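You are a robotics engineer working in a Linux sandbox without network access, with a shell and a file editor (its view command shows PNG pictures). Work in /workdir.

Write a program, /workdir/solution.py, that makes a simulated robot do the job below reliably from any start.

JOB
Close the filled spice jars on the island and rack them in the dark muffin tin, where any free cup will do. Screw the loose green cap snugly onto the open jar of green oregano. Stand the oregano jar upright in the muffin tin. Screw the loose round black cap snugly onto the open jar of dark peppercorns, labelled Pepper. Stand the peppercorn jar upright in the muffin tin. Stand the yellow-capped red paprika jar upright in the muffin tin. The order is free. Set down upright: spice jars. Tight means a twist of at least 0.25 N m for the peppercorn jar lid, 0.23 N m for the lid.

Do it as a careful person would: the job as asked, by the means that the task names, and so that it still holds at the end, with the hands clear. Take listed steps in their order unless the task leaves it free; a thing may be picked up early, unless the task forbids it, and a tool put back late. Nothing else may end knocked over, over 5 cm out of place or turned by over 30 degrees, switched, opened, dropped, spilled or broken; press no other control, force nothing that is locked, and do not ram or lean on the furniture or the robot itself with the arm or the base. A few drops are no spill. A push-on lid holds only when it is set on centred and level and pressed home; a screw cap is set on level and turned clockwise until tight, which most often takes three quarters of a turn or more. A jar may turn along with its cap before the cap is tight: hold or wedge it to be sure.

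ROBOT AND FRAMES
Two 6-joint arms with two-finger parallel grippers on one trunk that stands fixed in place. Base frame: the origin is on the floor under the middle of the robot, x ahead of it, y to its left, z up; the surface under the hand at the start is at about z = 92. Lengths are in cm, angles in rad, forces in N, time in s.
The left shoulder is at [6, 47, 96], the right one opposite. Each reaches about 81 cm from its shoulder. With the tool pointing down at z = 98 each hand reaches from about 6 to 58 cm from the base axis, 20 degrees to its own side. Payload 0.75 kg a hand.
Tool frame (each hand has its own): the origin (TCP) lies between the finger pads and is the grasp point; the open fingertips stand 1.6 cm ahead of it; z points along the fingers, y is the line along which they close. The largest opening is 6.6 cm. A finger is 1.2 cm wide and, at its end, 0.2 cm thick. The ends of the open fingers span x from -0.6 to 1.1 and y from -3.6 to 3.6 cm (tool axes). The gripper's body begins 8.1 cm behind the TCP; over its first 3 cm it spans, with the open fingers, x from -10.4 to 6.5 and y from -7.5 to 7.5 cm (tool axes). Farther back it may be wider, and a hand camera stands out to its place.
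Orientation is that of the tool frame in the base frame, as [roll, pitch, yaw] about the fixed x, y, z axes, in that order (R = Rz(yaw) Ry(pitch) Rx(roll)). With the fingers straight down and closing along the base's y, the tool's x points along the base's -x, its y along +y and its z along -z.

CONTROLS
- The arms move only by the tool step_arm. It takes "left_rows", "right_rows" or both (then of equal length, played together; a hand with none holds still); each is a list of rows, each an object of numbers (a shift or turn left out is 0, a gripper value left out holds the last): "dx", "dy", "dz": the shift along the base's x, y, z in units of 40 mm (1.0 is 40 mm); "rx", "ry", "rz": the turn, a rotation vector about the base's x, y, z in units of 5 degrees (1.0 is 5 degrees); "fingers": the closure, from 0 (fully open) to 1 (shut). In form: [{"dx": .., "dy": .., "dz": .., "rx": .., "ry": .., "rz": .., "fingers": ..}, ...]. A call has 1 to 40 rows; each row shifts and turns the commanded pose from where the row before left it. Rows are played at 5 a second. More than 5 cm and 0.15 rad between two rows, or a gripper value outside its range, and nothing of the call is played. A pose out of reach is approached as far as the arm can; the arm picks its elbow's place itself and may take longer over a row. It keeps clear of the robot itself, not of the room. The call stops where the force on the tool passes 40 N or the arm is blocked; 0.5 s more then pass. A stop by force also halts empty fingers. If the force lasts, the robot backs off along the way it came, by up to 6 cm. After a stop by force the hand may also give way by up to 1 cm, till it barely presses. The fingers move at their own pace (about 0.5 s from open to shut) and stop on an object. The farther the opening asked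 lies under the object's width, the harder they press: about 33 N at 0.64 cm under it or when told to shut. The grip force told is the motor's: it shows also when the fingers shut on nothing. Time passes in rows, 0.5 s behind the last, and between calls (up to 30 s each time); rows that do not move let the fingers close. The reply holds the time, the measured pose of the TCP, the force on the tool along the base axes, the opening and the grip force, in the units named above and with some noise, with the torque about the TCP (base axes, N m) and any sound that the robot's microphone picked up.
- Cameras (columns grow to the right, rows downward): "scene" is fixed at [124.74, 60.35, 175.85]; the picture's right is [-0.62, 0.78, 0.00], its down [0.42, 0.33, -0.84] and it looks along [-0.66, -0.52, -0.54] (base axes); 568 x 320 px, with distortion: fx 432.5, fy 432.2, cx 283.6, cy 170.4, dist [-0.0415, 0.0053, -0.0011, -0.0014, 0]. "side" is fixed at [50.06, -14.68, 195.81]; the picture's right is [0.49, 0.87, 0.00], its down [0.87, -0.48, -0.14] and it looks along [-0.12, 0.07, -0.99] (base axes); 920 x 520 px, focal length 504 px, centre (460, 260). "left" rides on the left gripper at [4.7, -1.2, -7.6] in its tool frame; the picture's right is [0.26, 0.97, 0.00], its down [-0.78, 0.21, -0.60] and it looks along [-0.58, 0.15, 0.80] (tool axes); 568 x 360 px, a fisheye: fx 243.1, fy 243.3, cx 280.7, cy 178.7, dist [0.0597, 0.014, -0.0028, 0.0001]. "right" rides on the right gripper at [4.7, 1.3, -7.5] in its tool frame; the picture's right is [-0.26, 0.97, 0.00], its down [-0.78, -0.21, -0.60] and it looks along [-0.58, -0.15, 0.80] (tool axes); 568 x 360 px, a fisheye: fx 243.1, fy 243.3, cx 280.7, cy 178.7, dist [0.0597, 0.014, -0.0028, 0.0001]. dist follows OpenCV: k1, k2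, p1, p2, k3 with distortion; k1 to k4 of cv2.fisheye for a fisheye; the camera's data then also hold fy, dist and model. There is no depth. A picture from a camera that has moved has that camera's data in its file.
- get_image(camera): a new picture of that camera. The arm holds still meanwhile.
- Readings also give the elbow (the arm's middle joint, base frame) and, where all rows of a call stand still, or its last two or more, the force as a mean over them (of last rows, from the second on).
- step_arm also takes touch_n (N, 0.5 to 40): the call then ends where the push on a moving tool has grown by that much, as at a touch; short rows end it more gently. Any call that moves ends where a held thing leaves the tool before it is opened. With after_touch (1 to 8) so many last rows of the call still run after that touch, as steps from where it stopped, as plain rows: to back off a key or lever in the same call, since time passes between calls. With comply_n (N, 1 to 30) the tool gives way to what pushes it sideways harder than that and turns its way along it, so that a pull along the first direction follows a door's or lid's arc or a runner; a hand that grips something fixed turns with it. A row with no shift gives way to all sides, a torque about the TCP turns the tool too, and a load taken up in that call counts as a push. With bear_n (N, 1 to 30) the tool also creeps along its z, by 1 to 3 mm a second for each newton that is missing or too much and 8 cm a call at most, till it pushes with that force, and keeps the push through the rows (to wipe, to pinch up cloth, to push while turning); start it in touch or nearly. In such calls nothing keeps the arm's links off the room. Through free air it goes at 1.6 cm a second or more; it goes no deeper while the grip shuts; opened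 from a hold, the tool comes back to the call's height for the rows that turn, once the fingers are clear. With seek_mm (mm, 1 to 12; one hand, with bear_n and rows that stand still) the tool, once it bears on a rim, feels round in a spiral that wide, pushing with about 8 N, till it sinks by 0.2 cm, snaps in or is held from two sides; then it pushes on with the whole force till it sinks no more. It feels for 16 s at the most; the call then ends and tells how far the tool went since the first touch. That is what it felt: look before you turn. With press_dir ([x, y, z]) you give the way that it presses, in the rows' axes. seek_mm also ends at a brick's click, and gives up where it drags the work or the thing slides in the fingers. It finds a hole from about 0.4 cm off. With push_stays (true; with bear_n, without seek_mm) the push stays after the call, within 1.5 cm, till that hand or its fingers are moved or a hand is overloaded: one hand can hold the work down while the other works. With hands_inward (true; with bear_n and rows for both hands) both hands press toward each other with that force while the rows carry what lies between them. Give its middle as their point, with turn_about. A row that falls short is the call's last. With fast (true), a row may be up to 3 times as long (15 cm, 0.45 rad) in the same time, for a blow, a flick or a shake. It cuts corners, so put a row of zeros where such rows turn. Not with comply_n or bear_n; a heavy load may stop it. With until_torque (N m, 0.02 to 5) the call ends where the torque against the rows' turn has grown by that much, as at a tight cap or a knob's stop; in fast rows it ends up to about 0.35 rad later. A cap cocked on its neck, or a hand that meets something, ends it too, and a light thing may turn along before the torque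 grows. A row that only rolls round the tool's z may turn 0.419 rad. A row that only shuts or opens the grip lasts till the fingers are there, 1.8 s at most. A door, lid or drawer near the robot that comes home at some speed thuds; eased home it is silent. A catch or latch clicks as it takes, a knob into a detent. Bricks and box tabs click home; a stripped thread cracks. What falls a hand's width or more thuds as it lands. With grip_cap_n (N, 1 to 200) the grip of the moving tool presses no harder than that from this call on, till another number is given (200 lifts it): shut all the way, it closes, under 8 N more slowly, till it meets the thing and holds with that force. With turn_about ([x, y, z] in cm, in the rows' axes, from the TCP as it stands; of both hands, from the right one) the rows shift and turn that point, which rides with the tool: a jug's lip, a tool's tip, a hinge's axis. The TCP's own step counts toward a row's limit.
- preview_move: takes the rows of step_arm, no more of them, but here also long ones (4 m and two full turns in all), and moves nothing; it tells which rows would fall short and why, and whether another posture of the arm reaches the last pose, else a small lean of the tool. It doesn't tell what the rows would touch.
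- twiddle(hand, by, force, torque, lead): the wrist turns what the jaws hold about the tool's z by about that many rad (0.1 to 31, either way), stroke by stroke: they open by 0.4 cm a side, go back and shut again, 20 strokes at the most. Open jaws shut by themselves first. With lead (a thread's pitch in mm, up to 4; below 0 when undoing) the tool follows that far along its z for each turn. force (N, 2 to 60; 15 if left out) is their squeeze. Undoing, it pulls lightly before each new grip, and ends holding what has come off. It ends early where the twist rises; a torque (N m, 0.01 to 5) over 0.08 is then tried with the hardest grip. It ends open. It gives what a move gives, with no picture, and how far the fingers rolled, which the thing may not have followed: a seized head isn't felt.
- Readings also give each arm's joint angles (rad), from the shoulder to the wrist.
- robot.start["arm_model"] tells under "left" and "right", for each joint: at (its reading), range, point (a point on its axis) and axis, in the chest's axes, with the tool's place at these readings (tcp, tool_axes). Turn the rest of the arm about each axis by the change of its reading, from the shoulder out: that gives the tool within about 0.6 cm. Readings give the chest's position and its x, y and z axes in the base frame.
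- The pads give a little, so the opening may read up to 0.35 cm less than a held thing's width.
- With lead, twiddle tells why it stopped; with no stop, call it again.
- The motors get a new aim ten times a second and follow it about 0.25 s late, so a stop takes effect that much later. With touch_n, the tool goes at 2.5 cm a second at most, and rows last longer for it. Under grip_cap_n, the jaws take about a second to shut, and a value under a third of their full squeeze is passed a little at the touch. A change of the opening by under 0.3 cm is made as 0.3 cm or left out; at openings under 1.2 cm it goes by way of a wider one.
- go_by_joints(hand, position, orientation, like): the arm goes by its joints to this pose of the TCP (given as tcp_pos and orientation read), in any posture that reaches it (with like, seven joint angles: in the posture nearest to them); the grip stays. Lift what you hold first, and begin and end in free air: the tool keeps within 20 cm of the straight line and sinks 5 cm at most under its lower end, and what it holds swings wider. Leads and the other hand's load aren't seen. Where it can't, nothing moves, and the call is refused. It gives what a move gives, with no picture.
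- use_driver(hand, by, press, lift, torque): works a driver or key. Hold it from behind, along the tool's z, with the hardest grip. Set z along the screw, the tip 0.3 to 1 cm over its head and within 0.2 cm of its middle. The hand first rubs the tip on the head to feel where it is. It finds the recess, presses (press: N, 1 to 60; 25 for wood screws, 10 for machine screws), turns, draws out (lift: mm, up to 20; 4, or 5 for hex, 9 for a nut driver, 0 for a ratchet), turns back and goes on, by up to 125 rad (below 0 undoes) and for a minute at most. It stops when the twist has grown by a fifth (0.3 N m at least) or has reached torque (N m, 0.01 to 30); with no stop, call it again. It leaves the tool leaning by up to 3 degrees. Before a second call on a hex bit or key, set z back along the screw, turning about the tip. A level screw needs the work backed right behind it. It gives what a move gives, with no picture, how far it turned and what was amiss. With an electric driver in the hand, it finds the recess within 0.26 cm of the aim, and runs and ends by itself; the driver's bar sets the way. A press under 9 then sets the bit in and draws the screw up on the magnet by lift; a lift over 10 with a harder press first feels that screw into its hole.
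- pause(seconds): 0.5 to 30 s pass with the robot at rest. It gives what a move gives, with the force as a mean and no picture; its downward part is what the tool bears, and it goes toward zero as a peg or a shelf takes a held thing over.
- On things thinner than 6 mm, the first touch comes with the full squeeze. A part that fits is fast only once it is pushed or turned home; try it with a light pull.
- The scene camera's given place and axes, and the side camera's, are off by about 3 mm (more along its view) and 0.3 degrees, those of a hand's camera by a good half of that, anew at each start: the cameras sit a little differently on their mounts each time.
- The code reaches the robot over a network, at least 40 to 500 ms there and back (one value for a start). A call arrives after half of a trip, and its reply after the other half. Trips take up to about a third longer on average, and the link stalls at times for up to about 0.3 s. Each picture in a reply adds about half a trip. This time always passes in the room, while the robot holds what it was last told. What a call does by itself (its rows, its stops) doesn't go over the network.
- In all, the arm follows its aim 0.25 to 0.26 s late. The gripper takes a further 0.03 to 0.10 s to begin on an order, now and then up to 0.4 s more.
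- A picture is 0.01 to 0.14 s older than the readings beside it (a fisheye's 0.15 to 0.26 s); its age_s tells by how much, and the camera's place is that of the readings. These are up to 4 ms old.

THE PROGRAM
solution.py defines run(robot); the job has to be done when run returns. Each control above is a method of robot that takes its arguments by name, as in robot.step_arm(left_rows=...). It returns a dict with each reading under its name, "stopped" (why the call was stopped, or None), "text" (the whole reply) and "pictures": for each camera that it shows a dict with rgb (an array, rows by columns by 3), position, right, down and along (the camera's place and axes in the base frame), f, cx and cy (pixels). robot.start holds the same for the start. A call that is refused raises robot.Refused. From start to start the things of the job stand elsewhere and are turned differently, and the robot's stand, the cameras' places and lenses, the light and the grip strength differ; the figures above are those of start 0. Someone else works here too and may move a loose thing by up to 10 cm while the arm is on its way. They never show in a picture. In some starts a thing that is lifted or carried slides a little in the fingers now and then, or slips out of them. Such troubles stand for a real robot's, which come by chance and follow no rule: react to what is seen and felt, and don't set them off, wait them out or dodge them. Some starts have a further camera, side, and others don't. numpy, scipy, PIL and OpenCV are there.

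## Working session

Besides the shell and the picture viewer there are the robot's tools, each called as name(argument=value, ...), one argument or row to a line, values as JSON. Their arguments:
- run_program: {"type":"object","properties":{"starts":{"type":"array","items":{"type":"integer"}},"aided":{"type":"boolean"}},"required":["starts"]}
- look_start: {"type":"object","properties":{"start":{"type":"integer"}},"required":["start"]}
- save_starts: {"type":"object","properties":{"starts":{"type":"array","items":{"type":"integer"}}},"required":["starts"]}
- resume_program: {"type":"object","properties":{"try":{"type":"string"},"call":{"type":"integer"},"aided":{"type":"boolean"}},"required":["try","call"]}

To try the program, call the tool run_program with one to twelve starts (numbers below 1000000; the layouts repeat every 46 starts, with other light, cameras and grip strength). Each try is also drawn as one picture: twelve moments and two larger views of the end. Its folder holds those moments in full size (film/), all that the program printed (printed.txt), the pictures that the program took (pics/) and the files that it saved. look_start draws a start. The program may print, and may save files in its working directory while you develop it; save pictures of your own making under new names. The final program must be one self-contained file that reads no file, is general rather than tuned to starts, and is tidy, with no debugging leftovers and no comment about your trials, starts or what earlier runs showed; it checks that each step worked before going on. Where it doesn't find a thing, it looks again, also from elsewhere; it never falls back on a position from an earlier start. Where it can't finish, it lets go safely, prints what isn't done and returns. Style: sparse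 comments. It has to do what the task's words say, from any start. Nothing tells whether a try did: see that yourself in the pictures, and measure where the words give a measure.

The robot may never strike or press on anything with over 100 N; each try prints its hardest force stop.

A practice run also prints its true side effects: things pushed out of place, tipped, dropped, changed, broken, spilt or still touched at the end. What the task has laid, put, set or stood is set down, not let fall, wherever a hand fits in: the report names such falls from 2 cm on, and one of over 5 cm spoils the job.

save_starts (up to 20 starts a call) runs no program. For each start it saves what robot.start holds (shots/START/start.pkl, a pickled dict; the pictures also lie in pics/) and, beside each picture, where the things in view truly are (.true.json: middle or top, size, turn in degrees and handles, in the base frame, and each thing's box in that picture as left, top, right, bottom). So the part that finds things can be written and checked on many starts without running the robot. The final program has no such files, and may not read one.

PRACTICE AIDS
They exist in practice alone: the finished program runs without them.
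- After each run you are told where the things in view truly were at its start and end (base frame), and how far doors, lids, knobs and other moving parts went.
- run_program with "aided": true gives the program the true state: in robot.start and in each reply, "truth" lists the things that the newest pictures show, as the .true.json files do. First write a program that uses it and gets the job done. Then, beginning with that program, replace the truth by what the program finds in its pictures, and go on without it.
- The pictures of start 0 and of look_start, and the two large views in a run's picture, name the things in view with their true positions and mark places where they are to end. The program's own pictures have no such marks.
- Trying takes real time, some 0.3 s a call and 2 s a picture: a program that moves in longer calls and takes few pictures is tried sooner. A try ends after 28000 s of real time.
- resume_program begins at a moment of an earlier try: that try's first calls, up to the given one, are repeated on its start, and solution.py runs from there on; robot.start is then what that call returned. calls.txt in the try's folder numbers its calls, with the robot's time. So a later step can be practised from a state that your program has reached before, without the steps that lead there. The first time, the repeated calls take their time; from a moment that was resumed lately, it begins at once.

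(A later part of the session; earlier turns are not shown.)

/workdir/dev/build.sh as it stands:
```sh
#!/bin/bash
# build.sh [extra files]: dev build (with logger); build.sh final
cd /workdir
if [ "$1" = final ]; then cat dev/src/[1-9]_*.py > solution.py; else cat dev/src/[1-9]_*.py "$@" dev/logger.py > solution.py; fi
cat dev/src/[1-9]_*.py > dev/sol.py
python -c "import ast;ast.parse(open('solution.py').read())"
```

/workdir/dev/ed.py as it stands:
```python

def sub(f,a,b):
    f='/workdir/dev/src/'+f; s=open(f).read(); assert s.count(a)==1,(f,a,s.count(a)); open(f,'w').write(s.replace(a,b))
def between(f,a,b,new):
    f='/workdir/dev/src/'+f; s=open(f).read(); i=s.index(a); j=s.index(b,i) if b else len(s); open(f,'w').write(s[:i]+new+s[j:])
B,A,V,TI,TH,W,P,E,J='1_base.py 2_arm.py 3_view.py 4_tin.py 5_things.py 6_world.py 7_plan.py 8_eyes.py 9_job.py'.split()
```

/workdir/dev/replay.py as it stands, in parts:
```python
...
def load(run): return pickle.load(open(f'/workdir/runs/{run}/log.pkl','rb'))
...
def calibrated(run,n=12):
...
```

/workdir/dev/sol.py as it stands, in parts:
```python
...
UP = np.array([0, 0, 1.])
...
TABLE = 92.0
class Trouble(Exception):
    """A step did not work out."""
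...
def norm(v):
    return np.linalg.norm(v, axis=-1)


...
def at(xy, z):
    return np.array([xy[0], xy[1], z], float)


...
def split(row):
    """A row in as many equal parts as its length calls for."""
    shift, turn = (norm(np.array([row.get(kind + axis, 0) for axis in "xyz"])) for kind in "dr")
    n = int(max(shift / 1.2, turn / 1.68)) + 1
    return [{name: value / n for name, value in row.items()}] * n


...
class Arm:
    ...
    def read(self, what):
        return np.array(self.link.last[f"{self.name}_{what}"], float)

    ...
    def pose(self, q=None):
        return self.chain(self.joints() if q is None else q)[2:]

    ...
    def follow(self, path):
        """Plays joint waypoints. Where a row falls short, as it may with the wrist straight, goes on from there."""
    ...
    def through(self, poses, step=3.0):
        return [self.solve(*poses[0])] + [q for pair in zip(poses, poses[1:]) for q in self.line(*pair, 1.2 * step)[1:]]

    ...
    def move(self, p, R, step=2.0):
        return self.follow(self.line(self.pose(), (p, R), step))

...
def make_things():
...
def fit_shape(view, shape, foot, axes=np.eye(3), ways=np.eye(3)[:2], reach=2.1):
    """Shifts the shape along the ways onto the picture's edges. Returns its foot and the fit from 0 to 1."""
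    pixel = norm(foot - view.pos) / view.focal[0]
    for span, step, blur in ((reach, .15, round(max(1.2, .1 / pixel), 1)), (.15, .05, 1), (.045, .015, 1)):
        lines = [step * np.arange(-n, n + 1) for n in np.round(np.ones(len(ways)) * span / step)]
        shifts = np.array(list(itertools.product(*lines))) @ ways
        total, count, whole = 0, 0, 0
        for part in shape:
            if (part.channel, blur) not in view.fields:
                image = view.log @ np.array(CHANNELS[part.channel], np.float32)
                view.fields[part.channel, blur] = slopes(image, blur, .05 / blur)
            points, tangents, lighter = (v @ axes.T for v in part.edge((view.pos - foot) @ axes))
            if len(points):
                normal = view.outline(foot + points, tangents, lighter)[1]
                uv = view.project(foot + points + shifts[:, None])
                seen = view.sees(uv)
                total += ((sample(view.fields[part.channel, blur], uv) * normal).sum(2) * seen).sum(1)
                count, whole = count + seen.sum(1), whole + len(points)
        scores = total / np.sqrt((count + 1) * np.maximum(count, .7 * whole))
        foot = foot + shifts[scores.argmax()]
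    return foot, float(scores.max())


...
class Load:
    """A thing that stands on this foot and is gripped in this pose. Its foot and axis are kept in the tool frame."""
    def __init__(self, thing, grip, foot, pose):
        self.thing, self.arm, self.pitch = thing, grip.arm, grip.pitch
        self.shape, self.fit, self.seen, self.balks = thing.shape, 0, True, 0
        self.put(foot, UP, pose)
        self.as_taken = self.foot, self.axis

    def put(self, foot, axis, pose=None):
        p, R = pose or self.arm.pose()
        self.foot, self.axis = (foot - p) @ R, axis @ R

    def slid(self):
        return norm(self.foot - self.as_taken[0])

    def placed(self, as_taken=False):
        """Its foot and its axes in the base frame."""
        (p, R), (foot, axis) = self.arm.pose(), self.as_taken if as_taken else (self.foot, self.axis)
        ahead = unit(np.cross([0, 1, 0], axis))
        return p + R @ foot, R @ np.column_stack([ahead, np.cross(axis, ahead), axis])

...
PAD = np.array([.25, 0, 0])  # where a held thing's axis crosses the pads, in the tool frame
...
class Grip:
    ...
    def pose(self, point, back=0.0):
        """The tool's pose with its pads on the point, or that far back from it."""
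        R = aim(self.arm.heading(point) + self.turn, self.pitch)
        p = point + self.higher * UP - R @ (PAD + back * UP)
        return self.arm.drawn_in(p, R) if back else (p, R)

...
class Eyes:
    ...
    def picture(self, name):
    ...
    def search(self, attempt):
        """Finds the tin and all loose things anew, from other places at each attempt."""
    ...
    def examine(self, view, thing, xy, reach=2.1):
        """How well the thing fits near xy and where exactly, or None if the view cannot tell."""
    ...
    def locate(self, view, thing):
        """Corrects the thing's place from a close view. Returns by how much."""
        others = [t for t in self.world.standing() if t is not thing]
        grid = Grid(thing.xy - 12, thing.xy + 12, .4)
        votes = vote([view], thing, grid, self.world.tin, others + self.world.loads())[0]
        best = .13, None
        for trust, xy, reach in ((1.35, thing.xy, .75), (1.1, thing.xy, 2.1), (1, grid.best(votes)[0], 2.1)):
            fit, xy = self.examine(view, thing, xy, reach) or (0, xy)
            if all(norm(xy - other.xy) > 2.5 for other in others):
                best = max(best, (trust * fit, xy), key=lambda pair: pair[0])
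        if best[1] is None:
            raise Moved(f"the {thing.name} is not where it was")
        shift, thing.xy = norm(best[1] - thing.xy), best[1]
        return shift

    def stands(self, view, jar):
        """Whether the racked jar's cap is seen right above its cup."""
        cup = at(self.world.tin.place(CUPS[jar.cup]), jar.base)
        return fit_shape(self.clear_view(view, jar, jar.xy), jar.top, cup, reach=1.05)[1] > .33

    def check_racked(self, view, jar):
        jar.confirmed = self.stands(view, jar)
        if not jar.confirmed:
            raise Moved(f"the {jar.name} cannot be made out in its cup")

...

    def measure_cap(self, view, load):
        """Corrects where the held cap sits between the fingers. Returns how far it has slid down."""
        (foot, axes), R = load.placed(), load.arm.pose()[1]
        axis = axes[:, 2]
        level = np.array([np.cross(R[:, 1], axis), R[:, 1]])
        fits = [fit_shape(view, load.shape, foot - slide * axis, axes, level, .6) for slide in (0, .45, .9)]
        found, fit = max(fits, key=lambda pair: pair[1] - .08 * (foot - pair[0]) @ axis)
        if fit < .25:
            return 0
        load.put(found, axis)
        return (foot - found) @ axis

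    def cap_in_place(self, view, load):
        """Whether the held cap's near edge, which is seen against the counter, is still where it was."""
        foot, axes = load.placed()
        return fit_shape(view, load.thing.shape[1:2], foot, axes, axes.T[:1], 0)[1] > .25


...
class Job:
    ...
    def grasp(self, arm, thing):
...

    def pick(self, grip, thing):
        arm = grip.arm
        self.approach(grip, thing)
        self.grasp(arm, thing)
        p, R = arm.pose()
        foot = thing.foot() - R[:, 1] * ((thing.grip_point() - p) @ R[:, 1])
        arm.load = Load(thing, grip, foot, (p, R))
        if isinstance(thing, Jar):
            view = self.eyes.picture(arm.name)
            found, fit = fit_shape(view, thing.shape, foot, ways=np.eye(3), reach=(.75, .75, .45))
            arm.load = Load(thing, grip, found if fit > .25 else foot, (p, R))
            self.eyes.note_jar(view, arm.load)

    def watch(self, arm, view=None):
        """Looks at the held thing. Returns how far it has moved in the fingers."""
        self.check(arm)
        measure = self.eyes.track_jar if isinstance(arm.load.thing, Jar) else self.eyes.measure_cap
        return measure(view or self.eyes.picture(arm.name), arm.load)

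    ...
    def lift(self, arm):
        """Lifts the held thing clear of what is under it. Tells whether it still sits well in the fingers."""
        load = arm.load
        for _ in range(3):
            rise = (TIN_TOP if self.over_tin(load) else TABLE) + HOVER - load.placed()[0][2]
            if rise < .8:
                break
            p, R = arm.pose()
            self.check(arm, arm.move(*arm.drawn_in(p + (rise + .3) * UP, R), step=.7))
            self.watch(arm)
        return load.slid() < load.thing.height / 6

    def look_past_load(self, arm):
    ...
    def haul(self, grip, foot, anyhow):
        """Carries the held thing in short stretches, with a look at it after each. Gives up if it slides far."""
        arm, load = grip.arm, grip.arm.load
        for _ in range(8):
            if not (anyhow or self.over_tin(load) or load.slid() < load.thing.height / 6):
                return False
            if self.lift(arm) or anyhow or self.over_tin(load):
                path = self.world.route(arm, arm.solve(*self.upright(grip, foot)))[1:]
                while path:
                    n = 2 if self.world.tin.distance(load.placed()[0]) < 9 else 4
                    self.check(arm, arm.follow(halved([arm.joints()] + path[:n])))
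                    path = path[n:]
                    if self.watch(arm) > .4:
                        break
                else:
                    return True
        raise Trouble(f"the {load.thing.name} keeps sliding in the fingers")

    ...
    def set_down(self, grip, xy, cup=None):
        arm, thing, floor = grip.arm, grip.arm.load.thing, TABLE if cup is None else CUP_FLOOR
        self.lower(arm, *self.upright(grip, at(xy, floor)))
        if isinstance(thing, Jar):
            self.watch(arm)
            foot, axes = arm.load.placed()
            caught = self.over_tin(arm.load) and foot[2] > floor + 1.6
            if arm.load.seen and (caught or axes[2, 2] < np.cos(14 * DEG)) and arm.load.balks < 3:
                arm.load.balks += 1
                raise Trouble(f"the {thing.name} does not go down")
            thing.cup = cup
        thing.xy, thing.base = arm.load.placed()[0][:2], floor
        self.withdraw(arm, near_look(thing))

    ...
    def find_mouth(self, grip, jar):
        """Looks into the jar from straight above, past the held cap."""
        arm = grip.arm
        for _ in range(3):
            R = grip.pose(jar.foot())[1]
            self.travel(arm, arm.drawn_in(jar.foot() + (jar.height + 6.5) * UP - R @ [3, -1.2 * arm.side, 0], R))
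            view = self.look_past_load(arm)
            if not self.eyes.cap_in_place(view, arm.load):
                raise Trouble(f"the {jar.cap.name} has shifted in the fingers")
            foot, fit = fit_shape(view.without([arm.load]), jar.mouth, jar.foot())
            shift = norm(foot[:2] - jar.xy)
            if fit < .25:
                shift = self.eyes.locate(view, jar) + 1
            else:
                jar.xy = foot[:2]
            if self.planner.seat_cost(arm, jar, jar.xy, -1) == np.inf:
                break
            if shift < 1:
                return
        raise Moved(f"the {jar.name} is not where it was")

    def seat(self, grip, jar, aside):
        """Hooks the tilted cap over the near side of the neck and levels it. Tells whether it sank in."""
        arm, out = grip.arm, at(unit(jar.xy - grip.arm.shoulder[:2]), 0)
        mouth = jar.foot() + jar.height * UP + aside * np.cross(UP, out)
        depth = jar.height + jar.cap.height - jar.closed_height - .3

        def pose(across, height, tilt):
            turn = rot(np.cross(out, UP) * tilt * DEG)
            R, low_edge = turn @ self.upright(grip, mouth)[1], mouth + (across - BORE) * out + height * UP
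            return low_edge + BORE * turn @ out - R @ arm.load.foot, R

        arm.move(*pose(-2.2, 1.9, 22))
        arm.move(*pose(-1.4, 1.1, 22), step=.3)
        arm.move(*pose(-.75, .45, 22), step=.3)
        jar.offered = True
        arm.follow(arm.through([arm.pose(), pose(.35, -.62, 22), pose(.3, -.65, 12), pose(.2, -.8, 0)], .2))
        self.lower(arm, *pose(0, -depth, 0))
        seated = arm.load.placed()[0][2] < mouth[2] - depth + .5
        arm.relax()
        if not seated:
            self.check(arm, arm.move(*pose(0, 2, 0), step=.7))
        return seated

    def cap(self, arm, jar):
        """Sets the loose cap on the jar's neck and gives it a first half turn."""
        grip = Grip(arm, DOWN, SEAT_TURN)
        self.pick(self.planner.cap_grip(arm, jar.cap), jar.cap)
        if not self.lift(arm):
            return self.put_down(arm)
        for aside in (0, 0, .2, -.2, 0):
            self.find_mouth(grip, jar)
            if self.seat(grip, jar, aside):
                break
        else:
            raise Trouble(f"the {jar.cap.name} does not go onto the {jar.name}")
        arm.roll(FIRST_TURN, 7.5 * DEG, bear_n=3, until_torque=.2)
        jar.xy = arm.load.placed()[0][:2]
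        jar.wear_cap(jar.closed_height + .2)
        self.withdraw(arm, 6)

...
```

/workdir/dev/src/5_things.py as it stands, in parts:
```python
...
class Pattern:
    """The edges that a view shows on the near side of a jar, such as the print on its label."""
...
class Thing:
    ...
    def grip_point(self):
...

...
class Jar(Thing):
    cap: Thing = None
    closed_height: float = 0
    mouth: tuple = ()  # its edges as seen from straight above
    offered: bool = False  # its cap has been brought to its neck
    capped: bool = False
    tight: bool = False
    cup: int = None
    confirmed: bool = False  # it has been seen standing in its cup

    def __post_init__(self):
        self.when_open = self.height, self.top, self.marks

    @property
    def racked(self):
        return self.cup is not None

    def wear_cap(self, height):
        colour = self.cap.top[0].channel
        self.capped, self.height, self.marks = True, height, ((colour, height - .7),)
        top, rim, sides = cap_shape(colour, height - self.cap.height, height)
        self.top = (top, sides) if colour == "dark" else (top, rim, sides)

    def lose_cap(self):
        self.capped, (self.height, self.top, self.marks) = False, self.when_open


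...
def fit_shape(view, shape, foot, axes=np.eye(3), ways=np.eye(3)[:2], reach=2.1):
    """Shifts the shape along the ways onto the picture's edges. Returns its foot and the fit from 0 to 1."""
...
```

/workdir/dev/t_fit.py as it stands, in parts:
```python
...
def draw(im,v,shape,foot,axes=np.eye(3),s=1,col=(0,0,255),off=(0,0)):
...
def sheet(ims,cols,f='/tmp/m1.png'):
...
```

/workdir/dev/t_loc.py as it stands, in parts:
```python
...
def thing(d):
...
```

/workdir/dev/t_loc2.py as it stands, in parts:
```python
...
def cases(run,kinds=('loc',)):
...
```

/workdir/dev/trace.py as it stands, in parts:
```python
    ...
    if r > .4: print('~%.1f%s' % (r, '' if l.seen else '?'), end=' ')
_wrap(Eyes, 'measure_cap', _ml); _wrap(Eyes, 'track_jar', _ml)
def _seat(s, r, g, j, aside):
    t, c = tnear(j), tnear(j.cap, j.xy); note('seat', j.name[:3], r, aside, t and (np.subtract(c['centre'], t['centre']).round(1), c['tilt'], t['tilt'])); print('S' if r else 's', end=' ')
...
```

```bash
cd /workdir/dev && cp -r src src_v4 && python - <<'EOF'
import sys; sys.path.insert(0,'/workdir/dev')
from ed import *
between(E,'    def measure_cap(self',None,'''    def track_cap(self, view, load):
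        """Corrects how the held cap sits in the fingers, against the first picture of it there. Returns the change."""
        (foot, axes), (p, R) = load.placed(), load.arm.pose()
        axis = axes[:, 2]
        found, fit = fit_shape(view, load.shape, foot - .15 * axis, axes, axes.T, (.45, .3, .75))
        if load.sighted is None:
            load.fit, load.sighted = max(fit, .4), (found - p) @ R
            if fit > .25:
                load.put(fit_shape(view, load.shape, foot, axes, axes.T[:2], .45)[0], axis)
        still = fit_shape(view, load.shape, p + R @ load.sighted, axes, axes.T, 0)[1]
        if fit < max(.8 * load.fit, still + .08):
            return 0
        shift = (found - p) @ R - load.sighted
        load.foot, load.sighted = load.foot + shift, load.sighted + shift
        return norm(shift)
''')
sub(W,"""        self.shape, self.fit, self.seen, self.balks = thing.shape, 0, True, 0
""","""        self.shape, self.fit, self.seen, self.balks = thing.shape, 0, True, 0
        self.sighted = None  # the foot as the hand's camera has it
""")
sub(W,"""    def placed(self, as_taken=False):""","""    def secure(self):
        return self.slid() < max(self.thing.height / 6, .9)

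    def placed(self, as_taken=False):""")
sub(J,"self.eyes.measure_cap","self.eyes.track_cap")
sub(J,"return load.slid() < load.thing.height / 6","return load.secure()")
sub(J,"or load.slid() < load.thing.height / 6)","or load.secure())")
sub(J,"""            if not self.eyes.cap_in_place(view, arm.load):
                raise Trouble(f"the {jar.cap.name} has shifted in the fingers")""","""            self.watch(arm, view)
            if not arm.load.secure():
                raise Trouble(f"the {jar.cap.name} has slid in the fingers")""")
sub(J,"""        self.grasp(arm, thing)
        p, R = arm.pose()
        foot = thing.foot() - R[:, 1] * ((thing.grip_point() - p) @ R[:, 1])
""","""        height = arm.pose()[0][2]
        self.grasp(arm, thing)
        p, R = arm.pose()
        crept = .55 * (p[2] - height) * UP  # the hand creeps as it shuts, partly with the thing
        foot = thing.foot() + crept - R[:, 1] * ((thing.grip_point() - p) @ R[:, 1])
""")
sub(J,"def seat(self, grip, jar, aside):","def seat(self, grip, jar, aside, deeper):")
sub(J,"""        arm.move(*pose(-.75, .45, 22), step=.3)
        jar.offered = True
        arm.follow(arm.through([arm.pose(), pose(.35, -.62, 22), pose(.3, -.65, 12), pose(.2, -.8, 0)], .2))
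""","""        arm.move(*pose(-.75, .45 - deeper, 22), step=.3)
        jar.offered = True
        hook = (.35, -.65, 22), (.3, -.68, 12), (.2, -.8, 0)
        arm.follow(arm.through([arm.pose(), *(pose(across, z - deeper, tilt) for across, z, tilt in hook)], .2))
""")
sub(J,"""        for aside in (0, 0, .2, -.2, 0):
            self.find_mouth(grip, jar)
            if self.seat(grip, jar, aside):""","""        for aside, deeper in ((0, 0), (0, .25), (.2, .15), (-.2, .15), (0, .45)):
            self.find_mouth(grip, jar)
            if self.seat(grip, jar, aside, deeper):""")
sub(TH,"""    confirmed: bool = False  # it has been seen standing in its cup
""","""    confirmed: bool = False  # it has been seen standing in its cup
    label: Pattern = None  # as it looked when it was set down
""")
sub(J,"""            self.watch(arm)
            foot, axes = arm.load.placed()
            caught""","""            view = self.eyes.picture(arm.name)
            self.watch(arm, view)
            foot, axes = arm.load.placed()
            caught""")
sub(J,"""            thing.cup = cup
""","""            thing.cup, thing.label = cup, Pattern(view, thing.radius, (3, 7.6), foot, np.eye(3))
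""")
sub(E,"""        jar.confirmed = self.stands(view, jar)
        if not""","""        jar.confirmed = self.stands(view, jar) or fit_shape(view, [jar.label], jar.foot(), reach=.6)[1] > .4
        if not""")
EOF
sed -i "s/_wrap(Eyes, 'measure_cap', _ml)/_wrap(Eyes, 'track_cap', _ml)/; s/def _seat(s, r, g, j, aside):/def _seat(s, r, g, j, aside, deeper):/" trace.py; ./build.sh dev/trace.py; cat t_loc2.py; sed -n '/def fit_shape/,$p' src/5_things.py | head -8
```

```text
# replays every logged locate with the prior that the run had
from t_fit import *
import re,solmod_shim,types,sol
def states(run): return sorted(int(f.split('state')[-1][:-4]) for f in glob.glob(f'/workdir/runs/{run}/state*.pkl'))
def world_at(run,i):
    job=pickle.load(open(f'/workdir/runs/{run}/state{max(n for n in states(run) if n<i)}.pkl','rb')); jars,caps=make_things()
    for old,new in zip(job.world.jars+job.world.caps,jars+caps):
        st={k:getattr(old,k) for k in ('xy','base','capped','tight','cup','cap','offered') if hasattr(old,k)}; old.__dict__={**new.__dict__,**st}
    for j in job.world.jars:
        if j.cap and j.capped: j.wear_cap(j.closed_height+.2*(not j.tight))
    return job
def cases(run,kinds=('loc',)):
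    L,tin,arms,cams,V=calibrated(run); out=[]
    for l in open(f'/workdir/runs/{run}/details.txt'):
        w=l.split()
        if w[1] in kinds: out.append((int(w[0][1:]),w[2]))
    for i,kind in out+EXTRA.get(run,[]):
        job=world_at(run,i); W=job.world; th=[t for t in W.jars+W.caps if t.name[:3]==kind][0]; v=V[i]
        classify(v,W.counter.points,W.standing())
        T=[t for t in v.truth if ('lid' in t['name'] if 'cap' in th.name else t['name'].endswith('jar'))]
        yield i,job,th,v,T,(np.array([tin.x,tin.y]))
EXTRA={'025_start13':[(182,'pep'),(208,'pep')],'025_start19':[(316,'pep')]}
if __name__=='__main__':
  rows=[]
  for run in sys.argv[1:]:
    for i,job,th,v,T,_ in cases(run):
        t=min(T,key=lambda t:norm(t['centre'][:2]-th.xy)); old=th.xy
        if norm(t['centre'][:2]-th.xy)>1.5: continue
        cv=job.eyes.clear_view(v,th,th.xy); foot,fit=fit_shape(cv,th.shape,th.foot(),reach=.9); sh=shows(cv,th,foot)
        try: r=job.eyes.locate(v,th)
        except Moved: r=99
        rows.append((run,i,th.name[:3]+'C'*bool(getattr(th,'capped',0)),fit,sh or 0,r,norm(th.xy-t['centre'][:2]),norm(v.pos-th.grip_point())))
  for k in sorted({r[2] for r in rows}):
    A=np.array([r[3:] for r in rows if r[2]==k]); print(k,len(A),'fit',np.percentile(A[:,0],[0,10,50]),'shows',np.percentile(A[:,1],[0,10,50]),'prod',np.percentile(A[:,0]*A[:,1],[0,10,50]),'shift',np.percentile(A[:,2],[50,90,100]))
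  for r in rows:
    if r[5]>.9 or r[3]*r[4]<.17: print(r[:3],np.array(r[3:]))
def fit_shape(view, shape, foot, axes=np.eye(3), ways=np.eye(3)[:2], reach=2.1):
    """Shifts the shape along the ways onto the picture's edges. Returns its foot and the fit from 0 to 1."""
    pixel = norm(foot - view.pos) / view.focal[0]
    for span, step, blur in ((reach, .15, round(max(1.2, .1 / pixel), 1)), (.15, .05, 1), (.045, .015, 1)):
        lines = [step * np.arange(-n, n + 1) for n in np.round(np.ones(len(ways)) * span / step)]
        shifts = np.array(list(itertools.product(*lines))) @ ways
        total, count, whole = 0, 0, 0
        for part in shape:
```

```bash
cd /workdir/dev && python - <<'EOF'
import sys; sys.path.insert(0,'/workdir/dev')
from ed import *
sub(E,"""            load.fit, load.sighted = max(fit, .4), (found - p) @ R
            if fit > .25:
                load.put(fit_shape(view, load.shape, foot, axes, axes.T[:2], .45)[0], axis)
""","""            if fit > .45:
                load.fit, load.sighted = fit, (found - p) @ R
                load.put(fit_shape(view, load.shape, foot, axes, axes.T[:2], .45)[0], axis)
            return 0
""")
sub(E,"against the first picture of it there","against its first clear picture")
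sub(J,"(3, 7.6), foot, np.eye(3))","(3, 7.6), at(foot, floor), np.eye(3))")
sub(TH,"np.maximum(count, .7 * whole))","np.maximum(count, max(.7 * whole, 1)))")
EOF
./build.sh dev/trace.py
cat > t_cap3.py <<'EOF'
from t_fit import *
import re,types
for run in sys.argv[1:]:
    L,tin,arms,cams,V=calibrated(run); lines=open(f'/workdir/runs/{run}/details.txt').read().split('\n')
    for a,b in zip(lines,lines[1:]):
        if ' grasp ' in a and re.search(' load (gre|bla)',b):
            i=int(a.split()[0][1:]); cap=make_things()[1][a.split()[2]=='bla']
            v0=V[max(k for k in V if k<i)]; arm=v0.camera.arm
            arm.link.last=L[i-1][2]; pb,Rb=arm.pose()
            arm.link.last=L[i][2]; p,R=arm.pose()
            cap.xy=fit_shape(v0,cap.shape,at((p+R@PAD)[:2],TABLE),reach=1)[0][:2]
            foot=cap.foot()+.55*(p-pb)[2]*UP-R[:,1]*((cap.grip_point()-p)@R[:,1]); load=Load(cap,types.SimpleNamespace(arm=arm,pitch=0),foot,(p,R))
            out=[]
            for j in range(i+1,len(L)):
                if any('fingers' in row for row in L[j][1].get(arm.name+'_rows',[])) or 'bear_n' in L[j][1]: break
                if j not in V or V[j].camera.arm is not arm: continue
                v=V[j]; arm.link.last=v.state; r=Eyes.track_cap(None,v,load); foot,axes=load.placed()
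                t=min([t for t in v.truth if 'lid' in t['name']],key=lambda t:norm(t['centre']-foot))
                out.append((r,foot[2]+cap.height/2-t['centre'][2],load.sighted is not None))
            if any(r>0 or abs(e)>.25 or not s for r,e,s in out): print(run[4:],i,cap.name[:3],*['%.2f/%.2f%s'%(r,e,'' if s else '?') for r,e,s in out])
EOF
python t_cap3.py $(ls ../runs | grep -E '^02[56]')
cat > t_x.py <<'EOF'
from t_loc2 import *
ims=[]
for i,job,th,v,T,_ in cases('026_start28'):
    if i in (303,306,309):
        t=min(T,key=lambda t:norm(t['centre'][:2]-th.xy)); print(i,th.xy,t['centre'])
        for reach in(.75,2.1): print(job.eyes.examine(v,th,th.xy,reach))
        r=job.eyes.locate(v,th); print(r,th.xy)
        im=v.rgb[:,:,::-1].copy(); draw(im,v,th.shape,th.foot()); ims.append(im)
sheet(ims,2)
EOF
rm -f /tmp/m1.png; python t_x.py
```

```text
start9 395 bla 0.00/-0.01 0.00/0.39
start27 320 bla 0.00/-0.10 0.00/-0.28
start32 266 bla 0.00/-0.18 0.00/-0.34 0.00/-0.24 0.00/-0.21 0.00/-0.33 0.00/-0.24 0.00/-0.20 0.00/-0.14 0.00/-0.21 0.00/-0.17 0.00/-0.08 0.00/-0.13 0.00/-0.11 0.00/-0.20
start32 379 bla 0.00/-0.13 0.63/-0.21
start33 351 bla 0.00/0.03 0.00/0.31
303 [42.77 28.51] [43.6, 28.3, 98.1]
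(0.2643426453240375, array([42.74, 28.81]))
(0.2643426453240375, array([42.74, 28.81]))
0.30203476621077946 [42.74 28.81]
306 [42.77 28.51] [43.6, 28.3, 98.1]
(0.21476770290495897, array([42.88, 28.94]))
(0.21476770290495897, array([42.88, 28.94]))
0.44263416045307563 [42.88 28.94]
309 [42.77 28.51] [43.6, 28.3, 98.1]
(0.15249962357478453, array([42.98, 28.89]))
(0.19824470081727044, array([41.91, 29.51]))
1.3222045983886168 [41.91 29.51]
```

View /tmp/m1.png

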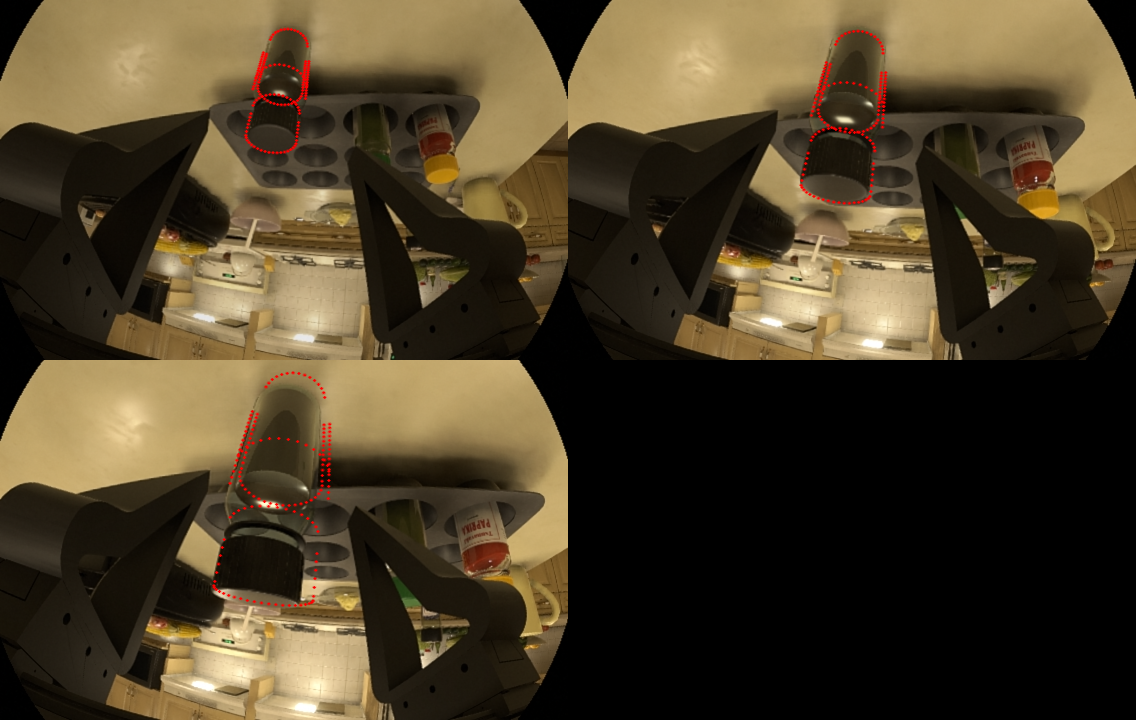

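```bash
cd /workdir/dev && sed -i 's/((1.35, thing.xy, .75)/((1.55, thing.xy, .75)/' src/8_eyes.py && ./build.sh dev/trace.py && python -m pyflakes sol.py 2>/dev/null
```

```text
(no output)
```

run_program(
  starts=[126,127,128,129,130,131,132,133,134,135,136,137],
  aided=false,
)

```text
start 126: the program ran to its end; ended at 671 s after 487 calls; force stops 0; side effects: none; picture: runs/027_start126/film.png
truly, at the start (base frame, cm): spice jar middle [51.2, 26.9, 97.0], turned 16.0 degrees; muffin tin middle [71.9, 17.5, 93.6], turned 100.0 degrees; peppercorn jar middle [48.5, 5.7, 98.1], turned 36.0 degrees; spice jar middle [56.0, -9.2, 97.0], turned 74.0 degrees; lid middle [40.0, 22.6, 92.9], turned -90.0 degrees; peppercorn jar lid middle [40.0, 8.6, 93.1], turned -90.0 degrees; lid middle [56.0, -9.2, 101.4], turned 74.0 degrees; grill dial middle [65.7, -36.3, 97.3], turned to 0.0 degrees (shut 0.0, open 230.0)
truly, at the end (base frame, cm): spice jar middle [61.6, 27.8, 97.4], turned -100.0 degrees; muffin tin middle [71.9, 17.5, 93.6], turned 100.0 degrees; peppercorn jar middle [65.7, 4.3, 98.5], turned -51.0 degrees; spice jar middle [63.0, 20.2, 97.4], turned 128.0 degrees
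truly, parts that move: grill dial turns from 0 (shut) to 230 (open) degrees: 0 at the start, 0 to 0 on the way, 0 at the end; left island drawer slides from 0 (shut) to 370 (open) mm: 0 at the start, 0 to 0 on the way, 0 at the end; middle island drawer slides from 0 (shut) to 370 (open) mm: 0 at the start, 0 to 0 on the way, 0 at the end
#50 papR60>36,2 #83 papL60=8 #141 Clore S #169 oreL60>38,22 #204 Tlore #259 oreL60=11 #314 pepL60>42,18 ~0.5 #344 Clpep S #375 Tlpep #425 pepL26=2 All three jars are closed and racked.
calls 488 pictures 130 cpu 34

start 127: the program ran to its end; ended at 588 s after 430 calls; force stops 0; side effects: none; picture: runs/027_start127/film.png
truly, at the start (base frame, cm): spice jar middle [43.9, 52.4, 97.0], turned -59.0 degrees; muffin tin middle [62.0, 37.2, 93.6], turned -90.0 degrees; peppercorn jar middle [30.7, 22.8, 98.1], turned -21.0 degrees; spice jar middle [42.2, 12.2, 97.0], turned -113.0 degrees; lid middle [35.0, 43.2, 92.9], turned -90.0 degrees; peppercorn jar lid middle [35.0, 29.2, 93.1], turned -90.0 degrees; lid middle [42.2, 12.2, 101.4], turned -113.0 degrees; right island drawer middle [46.4, -47.0, 77.6], slid to 0.0 (shut 0.0, open 37.0); left island drawer middle [46.4, 61.0, 77.6], slid to 0.0 (shut 0.0, open 37.0)
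truly, at the end (base frame, cm): spice jar middle [53.7, 49.1, 97.4], turned -173.0 degrees; muffin tin middle [62.1, 37.1, 93.6], turned -89.0 degrees; peppercorn jar middle [53.9, 25.0, 98.5], turned -69.0 degrees; spice jar middle [53.7, 40.9, 97.4], turned -80.0 degrees; lid middle [53.7, 49.1, 101.8], turned 46.0 degrees; lid middle [53.7, 40.9, 101.8], turned -80.0 degrees; peppercorn jar lid middle [53.9, 25.0, 104.0], turned 146.0 degrees; left island drawer middle [46.4, 61.0, 77.6], slid to 0.0 (shut 0.0, open 37.0)
truly, parts that move: right island drawer slides from 0 (shut) to 370 (open) mm: 0 at the start, 0 to 0 on the way, 0 at the end; left island drawer slides from 0 (shut) to 370 (open) mm: 0 at the start, 0 to 0 on the way, 0 at the end; middle island drawer slides from 0 (shut) to 370 (open) mm: 0 at the start, 0 to 0 on the way, 0 at the end; grill dial turns from 0 (shut) to 230 (open) degrees: 0 at the start, 0 to 0 on the way, 0 at the end
#50 papL60=8 ~0.5 #111 Clpep S #139 Tlpep #183 pepL60=2 ~2.1 #235 Clore S #264 oreL60>32,24 ~0.5 ~1.6 #294 oreL60>32,24 #326 Tlore #369 oreL60=11 All three jars are closed and racked.
calls 431 pictures 125 cpu 32

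start 128: the program ran to its end; ended at 740 s after 532 calls; force stops 0; side effects: none; picture: runs/027_start128/film.png
truly, at the start (base frame, cm): spice jar middle [54.0, 34.8, 97.0], turned 52.0 degrees; muffin tin middle [72.0, 15.5, 93.6], turned -90.0 degrees; peppercorn jar middle [46.4, 14.1, 98.1], turned 116.0 degrees; spice jar middle [50.8, -14.2, 97.0], turned 32.0 degrees; lid middle [45.0, 21.5, 92.9], turned -90.0 degrees; peppercorn jar lid middle [45.0, 7.5, 93.1], turned -90.0 degrees; lid middle [50.8, -14.2, 101.4], turned 32.0 degrees
truly, at the end (base frame, cm): spice jar middle [63.7, 19.6, 97.4], turned -71.0 degrees; muffin tin middle [71.9, 15.6, 93.6], turned -90.0 degrees; peppercorn jar middle [63.5, 27.5, 98.5], turned 2.0 degrees; spice jar middle [63.5, 11.5, 97.4], turned 69.0 degrees
truly, parts that move: left island drawer slides from 0 (shut) to 370 (open) mm: 0 at the start, 0 to 0 on the way, 0 at the end; middle island drawer slides from 0 (shut) to 370 (open) mm: 0 at the start, 0 to 0 on the way, 0 at the end; grill dial turns from 0 (shut) to 230 (open) degrees: 0 at the start, 0 to 0 on the way, 0 at the end
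#50 papR60>44,-6 #76 papL48=5 ~1.3 #135 Clore S #164 oreL36>40,-14 ~0.6 #236 Trore #283 oreL36=8 #355 pepL60>42,16 ~2.0 ~0.6 #386 Clpep S #414 Tlpep #468 pepL60=11 ~2.4 ~1.1 All three jars are closed and racked.
calls 533 pictures 160 cpu 48

start 129: the program ran to its end; ended at 599 s after 436 calls; force stops 0; side effects: none; picture: runs/027_start129/film.png
truly, at the start (base frame, cm): spice jar middle [37.5, 19.7, 97.0], turned -7.0 degrees; muffin tin middle [62.1, -0.4, 93.6], turned 17.0 degrees; peppercorn jar middle [35.1, 4.1, 98.1], turned -76.0 degrees; spice jar middle [45.2, -25.0, 97.0], turned 100.0 degrees; lid middle [32.6, 11.0, 92.9], turned -90.0 degrees; lid middle [45.2, -25.0, 101.4], turned 100.0 degrees; peppercorn jar lid middle [32.6, -3.0, 93.1], turned -90.0 degrees; grill dial middle [65.7, -51.3, 97.3], turned to 0.0 degrees (shut 0.0, open 230.0); left island drawer middle [51.4, 21.0, 77.6], slid to 0.0 (shut 0.0, open 37.0)
truly, at the end (base frame, cm): spice jar middle [48.5, 4.2, 97.4], turned -140.0 degrees; muffin tin middle [62.3, -0.1, 93.6], turned 17.0 degrees; peppercorn jar middle [53.3, -11.7, 98.5], turned 163.0 degrees; spice jar middle [50.7, -3.8, 97.4], turned 118.0 degrees; grill dial middle [65.7, -51.3, 97.3], turned to 0.0 degrees (shut 0.0, open 230.0)
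truly, parts that move: grill dial turns from 0 (shut) to 230 (open) degrees: 0 at the start, 0 to 0 on the way, 0 at the end; left island drawer slides from 0 (shut) to 370 (open) mm: 0 at the start, 0 to 0 on the way, 0 at the end; middle island drawer slides from 0 (shut) to 370 (open) mm: 0 at the start, 0 to 0 on the way, 0 at the end
#50 papR60=1 ~0.5 #115 Clore S #151 pepR60>40,-14 #196 Tlore #253 oreL60=2 #306 Crpep S #335 Trpep #386 pepR60=0 ~0.5 All three jars are closed and racked.
calls 437 pictures 115 cpu 31

start 130: the program ran to its end; ended at 705 s after 416 calls; force stops 0; side effects: none; picture: runs/027_start130/film.png
truly, at the start (base frame, cm): spice jar middle [39.7, 31.3, 97.0], turned 109.0 degrees; muffin tin middle [65.5, 10.4, 93.6], turned 98.0 degrees; peppercorn jar middle [43.5, 7.8, 98.1], turned 61.0 degrees; spice jar middle [44.8, -10.9, 97.0], turned -41.0 degrees; lid middle [35.0, 20.0, 92.9], turned -90.0 degrees; peppercorn jar lid middle [35.0, 6.0, 93.1], turned -90.0 degrees; grill dial middle [60.7, -51.3, 97.3], turned to 0.0 degrees (shut 0.0, open 230.0); lid middle [44.8, -10.9, 101.4], turned -41.0 degrees; left island drawer middle [46.4, 21.0, 77.6], slid to 0.0 (shut 0.0, open 37.0); middle island drawer middle [46.4, -33.0, 77.6], slid to 0.0 (shut 0.0, open 37.0)
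truly, at the end (base frame, cm): spice jar middle [56.8, 13.2, 97.4], turned 13.0 degrees; muffin tin middle [65.6, 10.4, 93.6], turned 98.0 degrees; peppercorn jar middle [55.7, 21.1, 98.6], turned -46.0 degrees; spice jar middle [58.9, -2.8, 97.4], turned -44.0 degrees; grill dial middle [60.7, -51.3, 97.3], turned to 0.0 degrees (shut 0.0, open 230.0)
truly, parts that move: grill dial turns from 0 (shut) to 230 (open) degrees: 0 at the start, 0 to 0 on the way, 0 at the end; left island drawer slides from 0 (shut) to 370 (open) mm: 0 at the start, 0 to 0 on the way, 0 at the end; middle island drawer slides from 0 (shut) to 370 (open) mm: 0 at the start, 0 to 0 on the way, 0 at the end
#50 papR26=2 #97 Clore S #125 oreL60>32,24 #154 Tlore #202 oreL60=8 #257 pepL60>40,14 #285 Clpep S #314 Tlpep #363 pepL60=11 All three jars are closed and racked.
calls 417 pictures 108 cpu 26

start 131: the program ran to its end; ended at 734 s after 483 calls; force stops 0; side effects: none; picture: runs/027_start131/film.png
truly, at the start (base frame, cm): spice jar middle [48.6, -19.6, 97.0], turned -117.0 degrees; muffin tin middle [68.3, -15.6, 93.6], turned 86.0 degrees; peppercorn jar middle [50.7, -43.6, 98.1], turned -125.0 degrees; spice jar middle [44.9, -56.9, 97.0], turned -52.0 degrees; peppercorn jar lid middle [35.0, -32.3, 93.1], turned -90.0 degrees; lid middle [44.9, -56.9, 101.4], turned -52.0 degrees; lid middle [35.0, -18.3, 92.9], turned -90.0 degrees; middle island drawer middle [46.3, -53.0, 77.6], slid to 0.0 (shut 0.0, open 37.0)
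truly, at the end (base frame, cm): spice jar middle [60.1, -11.2, 97.4], turned 142.0 degrees; muffin tin middle [68.2, -15.6, 93.6], turned 87.0 degrees; peppercorn jar middle [59.2, -27.1, 98.5], turned 148.0 degrees; spice jar middle [60.6, -3.0, 97.4], turned 2.0 degrees; grill dial middle [60.7, -71.3, 97.3], turned to 0.0 degrees (shut 0.0, open 230.0); middle island drawer middle [46.3, -53.0, 77.6], slid to 0.0 (shut 0.0, open 37.0)
truly, parts that move: middle island drawer slides from 0 (shut) to 370 (open) mm: 0 at the start, 0 to 0 on the way, 0 at the end; grill dial turns from 0 (shut) to 230 (open) degrees: 0 at the start, 0 to 0 on the way, 0 at the end; left island drawer slides from 0 (shut) to 370 (open) mm: 0 at the start, 0 to 0 on the way, 0 at the end
#50 papR36=11 #133 Crpep S #163 pepR60>30,-24 #200 Trpep #247 pepR60=2 ~2.2 #299 oreR60>48,-22 #324 Crore S #352 oreR60>42,-20 #381 Trore #430 oreR36=8 All three jars are closed and racked.
calls 484 pictures 134 cpu 39

start 132: the program ran to its end; ended at 593 s after 404 calls; force stops 1, the hardest at 40 N; side effects: none; picture: runs/027_start132/film.png
truly, at the start (base frame, cm): spice jar middle [35.6, 24.0, 97.0], turned 94.0 degrees; muffin tin middle [66.0, 9.7, 93.6], turned -101.0 degrees; peppercorn jar middle [34.3, -7.8, 98.1], turned 17.0 degrees; spice jar middle [49.9, -21.4, 97.0], turned 60.0 degrees; peppercorn jar lid middle [35.0, 2.0, 93.1], turned -90.0 degrees; lid middle [35.0, 16.0, 92.9], turned -90.0 degrees; lid middle [49.9, -21.4, 101.4], turned 60.0 degrees; middle island drawer middle [46.4, -23.0, 77.6], slid to 0.0 (shut 0.0, open 37.0)
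truly, at the end (base frame, cm): spice jar middle [58.6, 15.2, 97.4], turned 5.0 degrees; muffin tin middle [66.0, 9.6, 93.6], turned -101.0 degrees; peppercorn jar middle [60.2, 23.0, 98.5], turned -60.0 degrees; spice jar middle [55.6, -0.6, 97.4], turned 73.0 degrees; grill dial middle [60.7, -41.3, 97.3], turned to 0.0 degrees (shut 0.0, open 230.0)
truly, parts that move: middle island drawer slides from 0 (shut) to 370 (open) mm: 0 at the start, 0 to 0 on the way, 0 at the end; grill dial turns from 0 (shut) to 230 (open) degrees: 0 at the start, 0 to 0 on the way, 0 at the end; left island drawer slides from 0 (shut) to 370 (open) mm: 0 at the start, 0 to 0 on the way, 0 at the end
#50 papR36=2 #107 Clore S #139 Tlore    #154 step_arm stopped in row 1 (right hand): the force on the tool passed its limit at 40
#186 oreL60=8 #237 blaL78>32,0 #262 Crpep S #295 Trpep    #344 step_arm left hand out of reach, approached as far as the arm can: row 6 (row 6: the
#345 pepL60=11 All three jars are closed and racked.
calls 405 pictures 101 cpu 24

start 133: the program ran to its end; ended at 883 s after 549 calls; force stops 0; side effects: spice tipped; picture: runs/027_start133/film.png
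truly, at the start (base frame, cm): spice jar middle [42.0, 26.1, 97.0], turned 45.0 degrees; muffin tin middle [71.5, 17.5, 93.6], turned -82.0 degrees; peppercorn jar middle [39.2, -2.5, 98.1], turned -104.0 degrees; spice jar middle [42.7, -13.0, 97.0], turned -59.0 degrees; lid middle [40.0, 19.3, 92.9], turned -90.0 degrees; peppercorn jar lid middle [40.0, 5.3, 93.1], turned -90.0 degrees; lid middle [42.7, -13.0, 101.4], turned -59.0 degrees; grill dial middle [65.7, -46.3, 97.3], turned to 0.0 degrees (shut 0.0, open 230.0); left island drawer middle [51.4, 26.0, 77.6], slid to 0.0 (shut 0.0, open 37.0)
truly, at the end (base frame, cm): spice jar middle [63.9, 12.4, 97.4], turned -10.0 degrees; muffin tin middle [71.6, 17.4, 93.6], turned -82.0 degrees; peppercorn jar middle [62.8, 20.3, 98.5], turned -158.0 degrees; spice jar middle [46.6, -5.6, 94.2], turned 71.0 degrees; grill dial middle [65.7, -46.3, 97.3], turned to 0.0 degrees (shut 0.0, open 230.0)
truly, parts that move: grill dial turns from 0 (shut) to 230 (open) degrees: 0 at the start, 0 to 0 on the way, 0 at the end; left island drawer slides from 0 (shut) to 370 (open) mm: 0 at the start, 0 to 0 on the way, 0 at the end; middle island drawer slides from 0 (shut) to 370 (open) mm: 0 at the start, 0 to 0 on the way, 0 at the end
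#50 papR60>36,-14 #77 papL36=5    #94 step_arm stopped in row 8 (left hand): the held thing left the tool; the commanded p
!#94 Setback: the paprika jar slipped out of the left hand.
#120 Clore S #149 oreL60>38,22 #176 Tlore #225 oreL36=5 ~2.1 #253 oreL36=5 #306 pepL60>36,12 #342 Clpep S #372 Tlpep #417 pepL48=8 !#473 Setback: no way was found to go on.
!#489 Setback: no way was found to go on.
!#511 Setback: no way was found to go on.
!#527 Setback: no way was found to go on.
!#549 Setback: no way was found to go on.
Not done: the paprika jar is not seen standing in the tin.
calls 550 pictures 153 cpu 35

start 134: the program ran to its end; ended at 631 s after 442 calls; force stops 0; side effects: none; picture: runs/027_start134/film.png
truly, at the start (base frame, cm): spice jar middle [30.7, 13.8, 97.0], turned -106.0 degrees; muffin tin middle [68.3, 12.0, 93.6], turned -88.0 degrees; peppercorn jar middle [42.9, 11.4, 98.1], turned -59.0 degrees; spice jar middle [43.0, -14.6, 97.0], turned -76.0 degrees; lid middle [32.0, 21.0, 92.9], turned -90.0 degrees; peppercorn jar lid middle [32.0, 7.0, 93.1], turned -90.0 degrees; grill dial middle [60.7, -41.3, 97.3], turned to 0.0 degrees (shut 0.0, open 230.0); lid middle [43.0, -14.6, 101.4], turned -76.0 degrees; left island drawer middle [46.4, 31.0, 77.6], slid to 0.0 (shut 0.0, open 37.0)
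truly, at the end (base frame, cm): spice jar middle [60.4, -0.3, 97.4], turned 151.0 degrees; muffin tin middle [68.3, 12.0, 93.6], turned -88.0 degrees; peppercorn jar middle [60.1, 7.7, 98.6], turned -142.0 degrees; spice jar middle [59.7, 23.7, 97.4], turned -40.0 degrees; grill dial middle [60.7, -41.3, 97.3], turned to 0.0 degrees (shut 0.0, open 230.0)
truly, parts that move: grill dial turns from 0 (shut) to 230 (open) degrees: 0 at the start, 0 to 0 on the way, 0 at the end; left island drawer slides from 0 (shut) to 370 (open) mm: 0 at the start, 0 to 0 on the way, 0 at the end; middle island drawer slides from 0 (shut) to 370 (open) mm: 0 at the start, 0 to 0 on the way, 0 at the end
#58 papL26=11 ~0.6 #131 Clore S #162 Tlore #210 oreR36=2 #264 pepL60>40,14 #290 Clpep S #318 Tlpep #364 pepL36=5 ~2.3 #387 pepL36=5 ~0.5 All three jars are closed and racked.
calls 443 pictures 122 cpu 32

start 135: the program ran to its end; ended at 676 s after 478 calls; force stops 0; side effects: none; picture: runs/027_start135/film.png
truly, at the start (base frame, cm): spice jar middle [44.0, 11.1, 97.0], turned 69.0 degrees; muffin tin middle [70.5, 10.3, 93.6], turned -87.0 degrees; peppercorn jar middle [48.5, -6.6, 98.1], turned 56.0 degrees; spice jar middle [44.1, -19.7, 97.0], turned 172.0 degrees; lid middle [44.1, -19.7, 101.4], turned 172.0 degrees; peppercorn jar lid middle [40.0, 3.0, 93.1], turned -90.0 degrees; lid middle [40.0, 17.0, 92.9], turned -90.0 degrees
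truly, at the end (base frame, cm): spice jar middle [61.6, 21.9, 97.4], turned -19.0 degrees; muffin tin middle [70.4, 10.2, 93.6], turned -88.0 degrees; peppercorn jar middle [62.6, -2.1, 98.6], turned -37.0 degrees; spice jar middle [62.0, 14.0, 97.4], turned -138.0 degrees; grill dial middle [65.7, -56.3, 97.3], turned to 0.0 degrees (shut 0.0, open 230.0)
truly, parts that move: grill dial turns from 0 (shut) to 230 (open) degrees: 0 at the start, 0 to 0 on the way, 0 at the end; left island drawer slides from 0 (shut) to 370 (open) mm: 0 at the start, 0 to 0 on the way, 0 at the end; middle island drawer slides from 0 (shut) to 370 (open) mm: 0 at the start, 0 to 0 on the way, 0 at the end
#50 papR60>36,-10 #77 papL48=8 #131 oreL60>36,10 #159 Clore S #190 Tlore #254 oreL26=11 #301 pepR48>36,10 ~0.5 ~1.1 #342 Clpep S #371 Tlpep #419 pepR26=2 All three jars are closed and racked.
calls 479 pictures 126 cpu 38

start 136: the program ran to its end; ended at 657 s after 398 calls; force stops 0; side effects: none; picture: runs/027_start136/film.png
truly, at the start (base frame, cm): spice jar middle [43.5, 27.2, 97.0], turned 54.0 degrees; muffin tin middle [67.0, 9.9, 93.6], turned -90.0 degrees; peppercorn jar middle [49.2, 8.0, 98.1], turned 142.0 degrees; spice jar middle [55.2, -18.6, 97.0], turned 51.0 degrees; lid middle [40.0, 15.9, 92.9], turned -90.0 degrees; peppercorn jar lid middle [40.0, 1.9, 93.1], turned -90.0 degrees; lid middle [55.2, -18.6, 101.4], turned 51.0 degrees; grill dial middle [65.7, -51.3, 97.3], turned to 0.0 degrees (shut 0.0, open 230.0); left island drawer middle [51.4, 21.0, 77.6], slid to 0.0 (shut 0.0, open 37.0)
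truly, at the end (base frame, cm): spice jar middle [58.8, 22.1, 97.4], turned -40.0 degrees; muffin tin middle [67.1, 10.0, 93.6], turned -90.0 degrees; peppercorn jar middle [58.7, 6.0, 98.5], turned 25.0 degrees; spice jar middle [58.7, -2.0, 97.4], turned 63.0 degrees; grill dial middle [65.7, -51.3, 97.3], turned to 0.0 degrees (shut 0.0, open 230.0)
truly, parts that move: grill dial turns from 0 (shut) to 230 (open) degrees: 0 at the start, 0 to 0 on the way, 0 at the end; left island drawer slides from 0 (shut) to 370 (open) mm: 0 at the start, 0 to 0 on the way, 0 at the end; middle island drawer slides from 0 (shut) to 370 (open) mm: 0 at the start, 0 to 0 on the way, 0 at the end
#50 papR26=2 #96 Clore S #125 oreL60>38,22 #151 Tlore #194 oreL60=11 #244 pepL60>42,16 ~2.1 #273 Clpep S #301 Tlpep    #347 step_arm right hand out of reach, approached as far as the arm can: row 5 (row 5: th
#348 pepL36=5 All three jars are closed and racked.
calls 399 pictures 104 cpu 31

start 137: the program ran to its end; ended at 705 s after 440 calls; force stops 0; side effects: none; picture: runs/027_start137/film.png
truly, at the start (base frame, cm): spice jar middle [49.4, 25.4, 97.0], turned 26.0 degrees; muffin tin middle [70.0, 15.0, 93.6], turned -90.0 degrees; peppercorn jar middle [50.8, 5.6, 98.1], turned -35.0 degrees; spice jar middle [46.7, -8.9, 97.0], turned 70.0 degrees; grill dial middle [60.7, -41.3, 97.3], turned to 0.0 degrees (shut 0.0, open 230.0); lid middle [46.7, -8.9, 101.4], turned 70.0 degrees
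truly, at the end (base frame, cm): spice jar middle [61.7, 19.0, 97.4], turned -67.0 degrees; muffin tin middle [70.0, 15.0, 93.6], turned -90.0 degrees; peppercorn jar middle [61.7, 27.0, 98.5], turned -122.0 degrees; spice jar middle [61.6, 11.1, 97.4], turned 51.0 degrees; grill dial middle [60.7, -41.3, 97.3], turned to 0.0 degrees (shut 0.0, open 230.0)
truly, parts that move: grill dial turns from 0 (shut) to 230 (open) degrees: 0 at the start, 0 to 0 on the way, 0 at the end; left island drawer slides from 0 (shut) to 370 (open) mm: 0 at the start, 0 to 0 on the way, 0 at the end; middle island drawer slides from 0 (shut) to 370 (open) mm: 0 at the start, 0 to 0 on the way, 0 at the end
#50 papL36=5 #109 Clore S #140 oreL60>42,20 #169 Tlore #219 oreL36=8 #272 pepL60>42,16 #315 Clpep S #346 Tlpep #388 pepL60=11 All three jars are closed and racked.
calls 441 pictures 115 cpu 28
```

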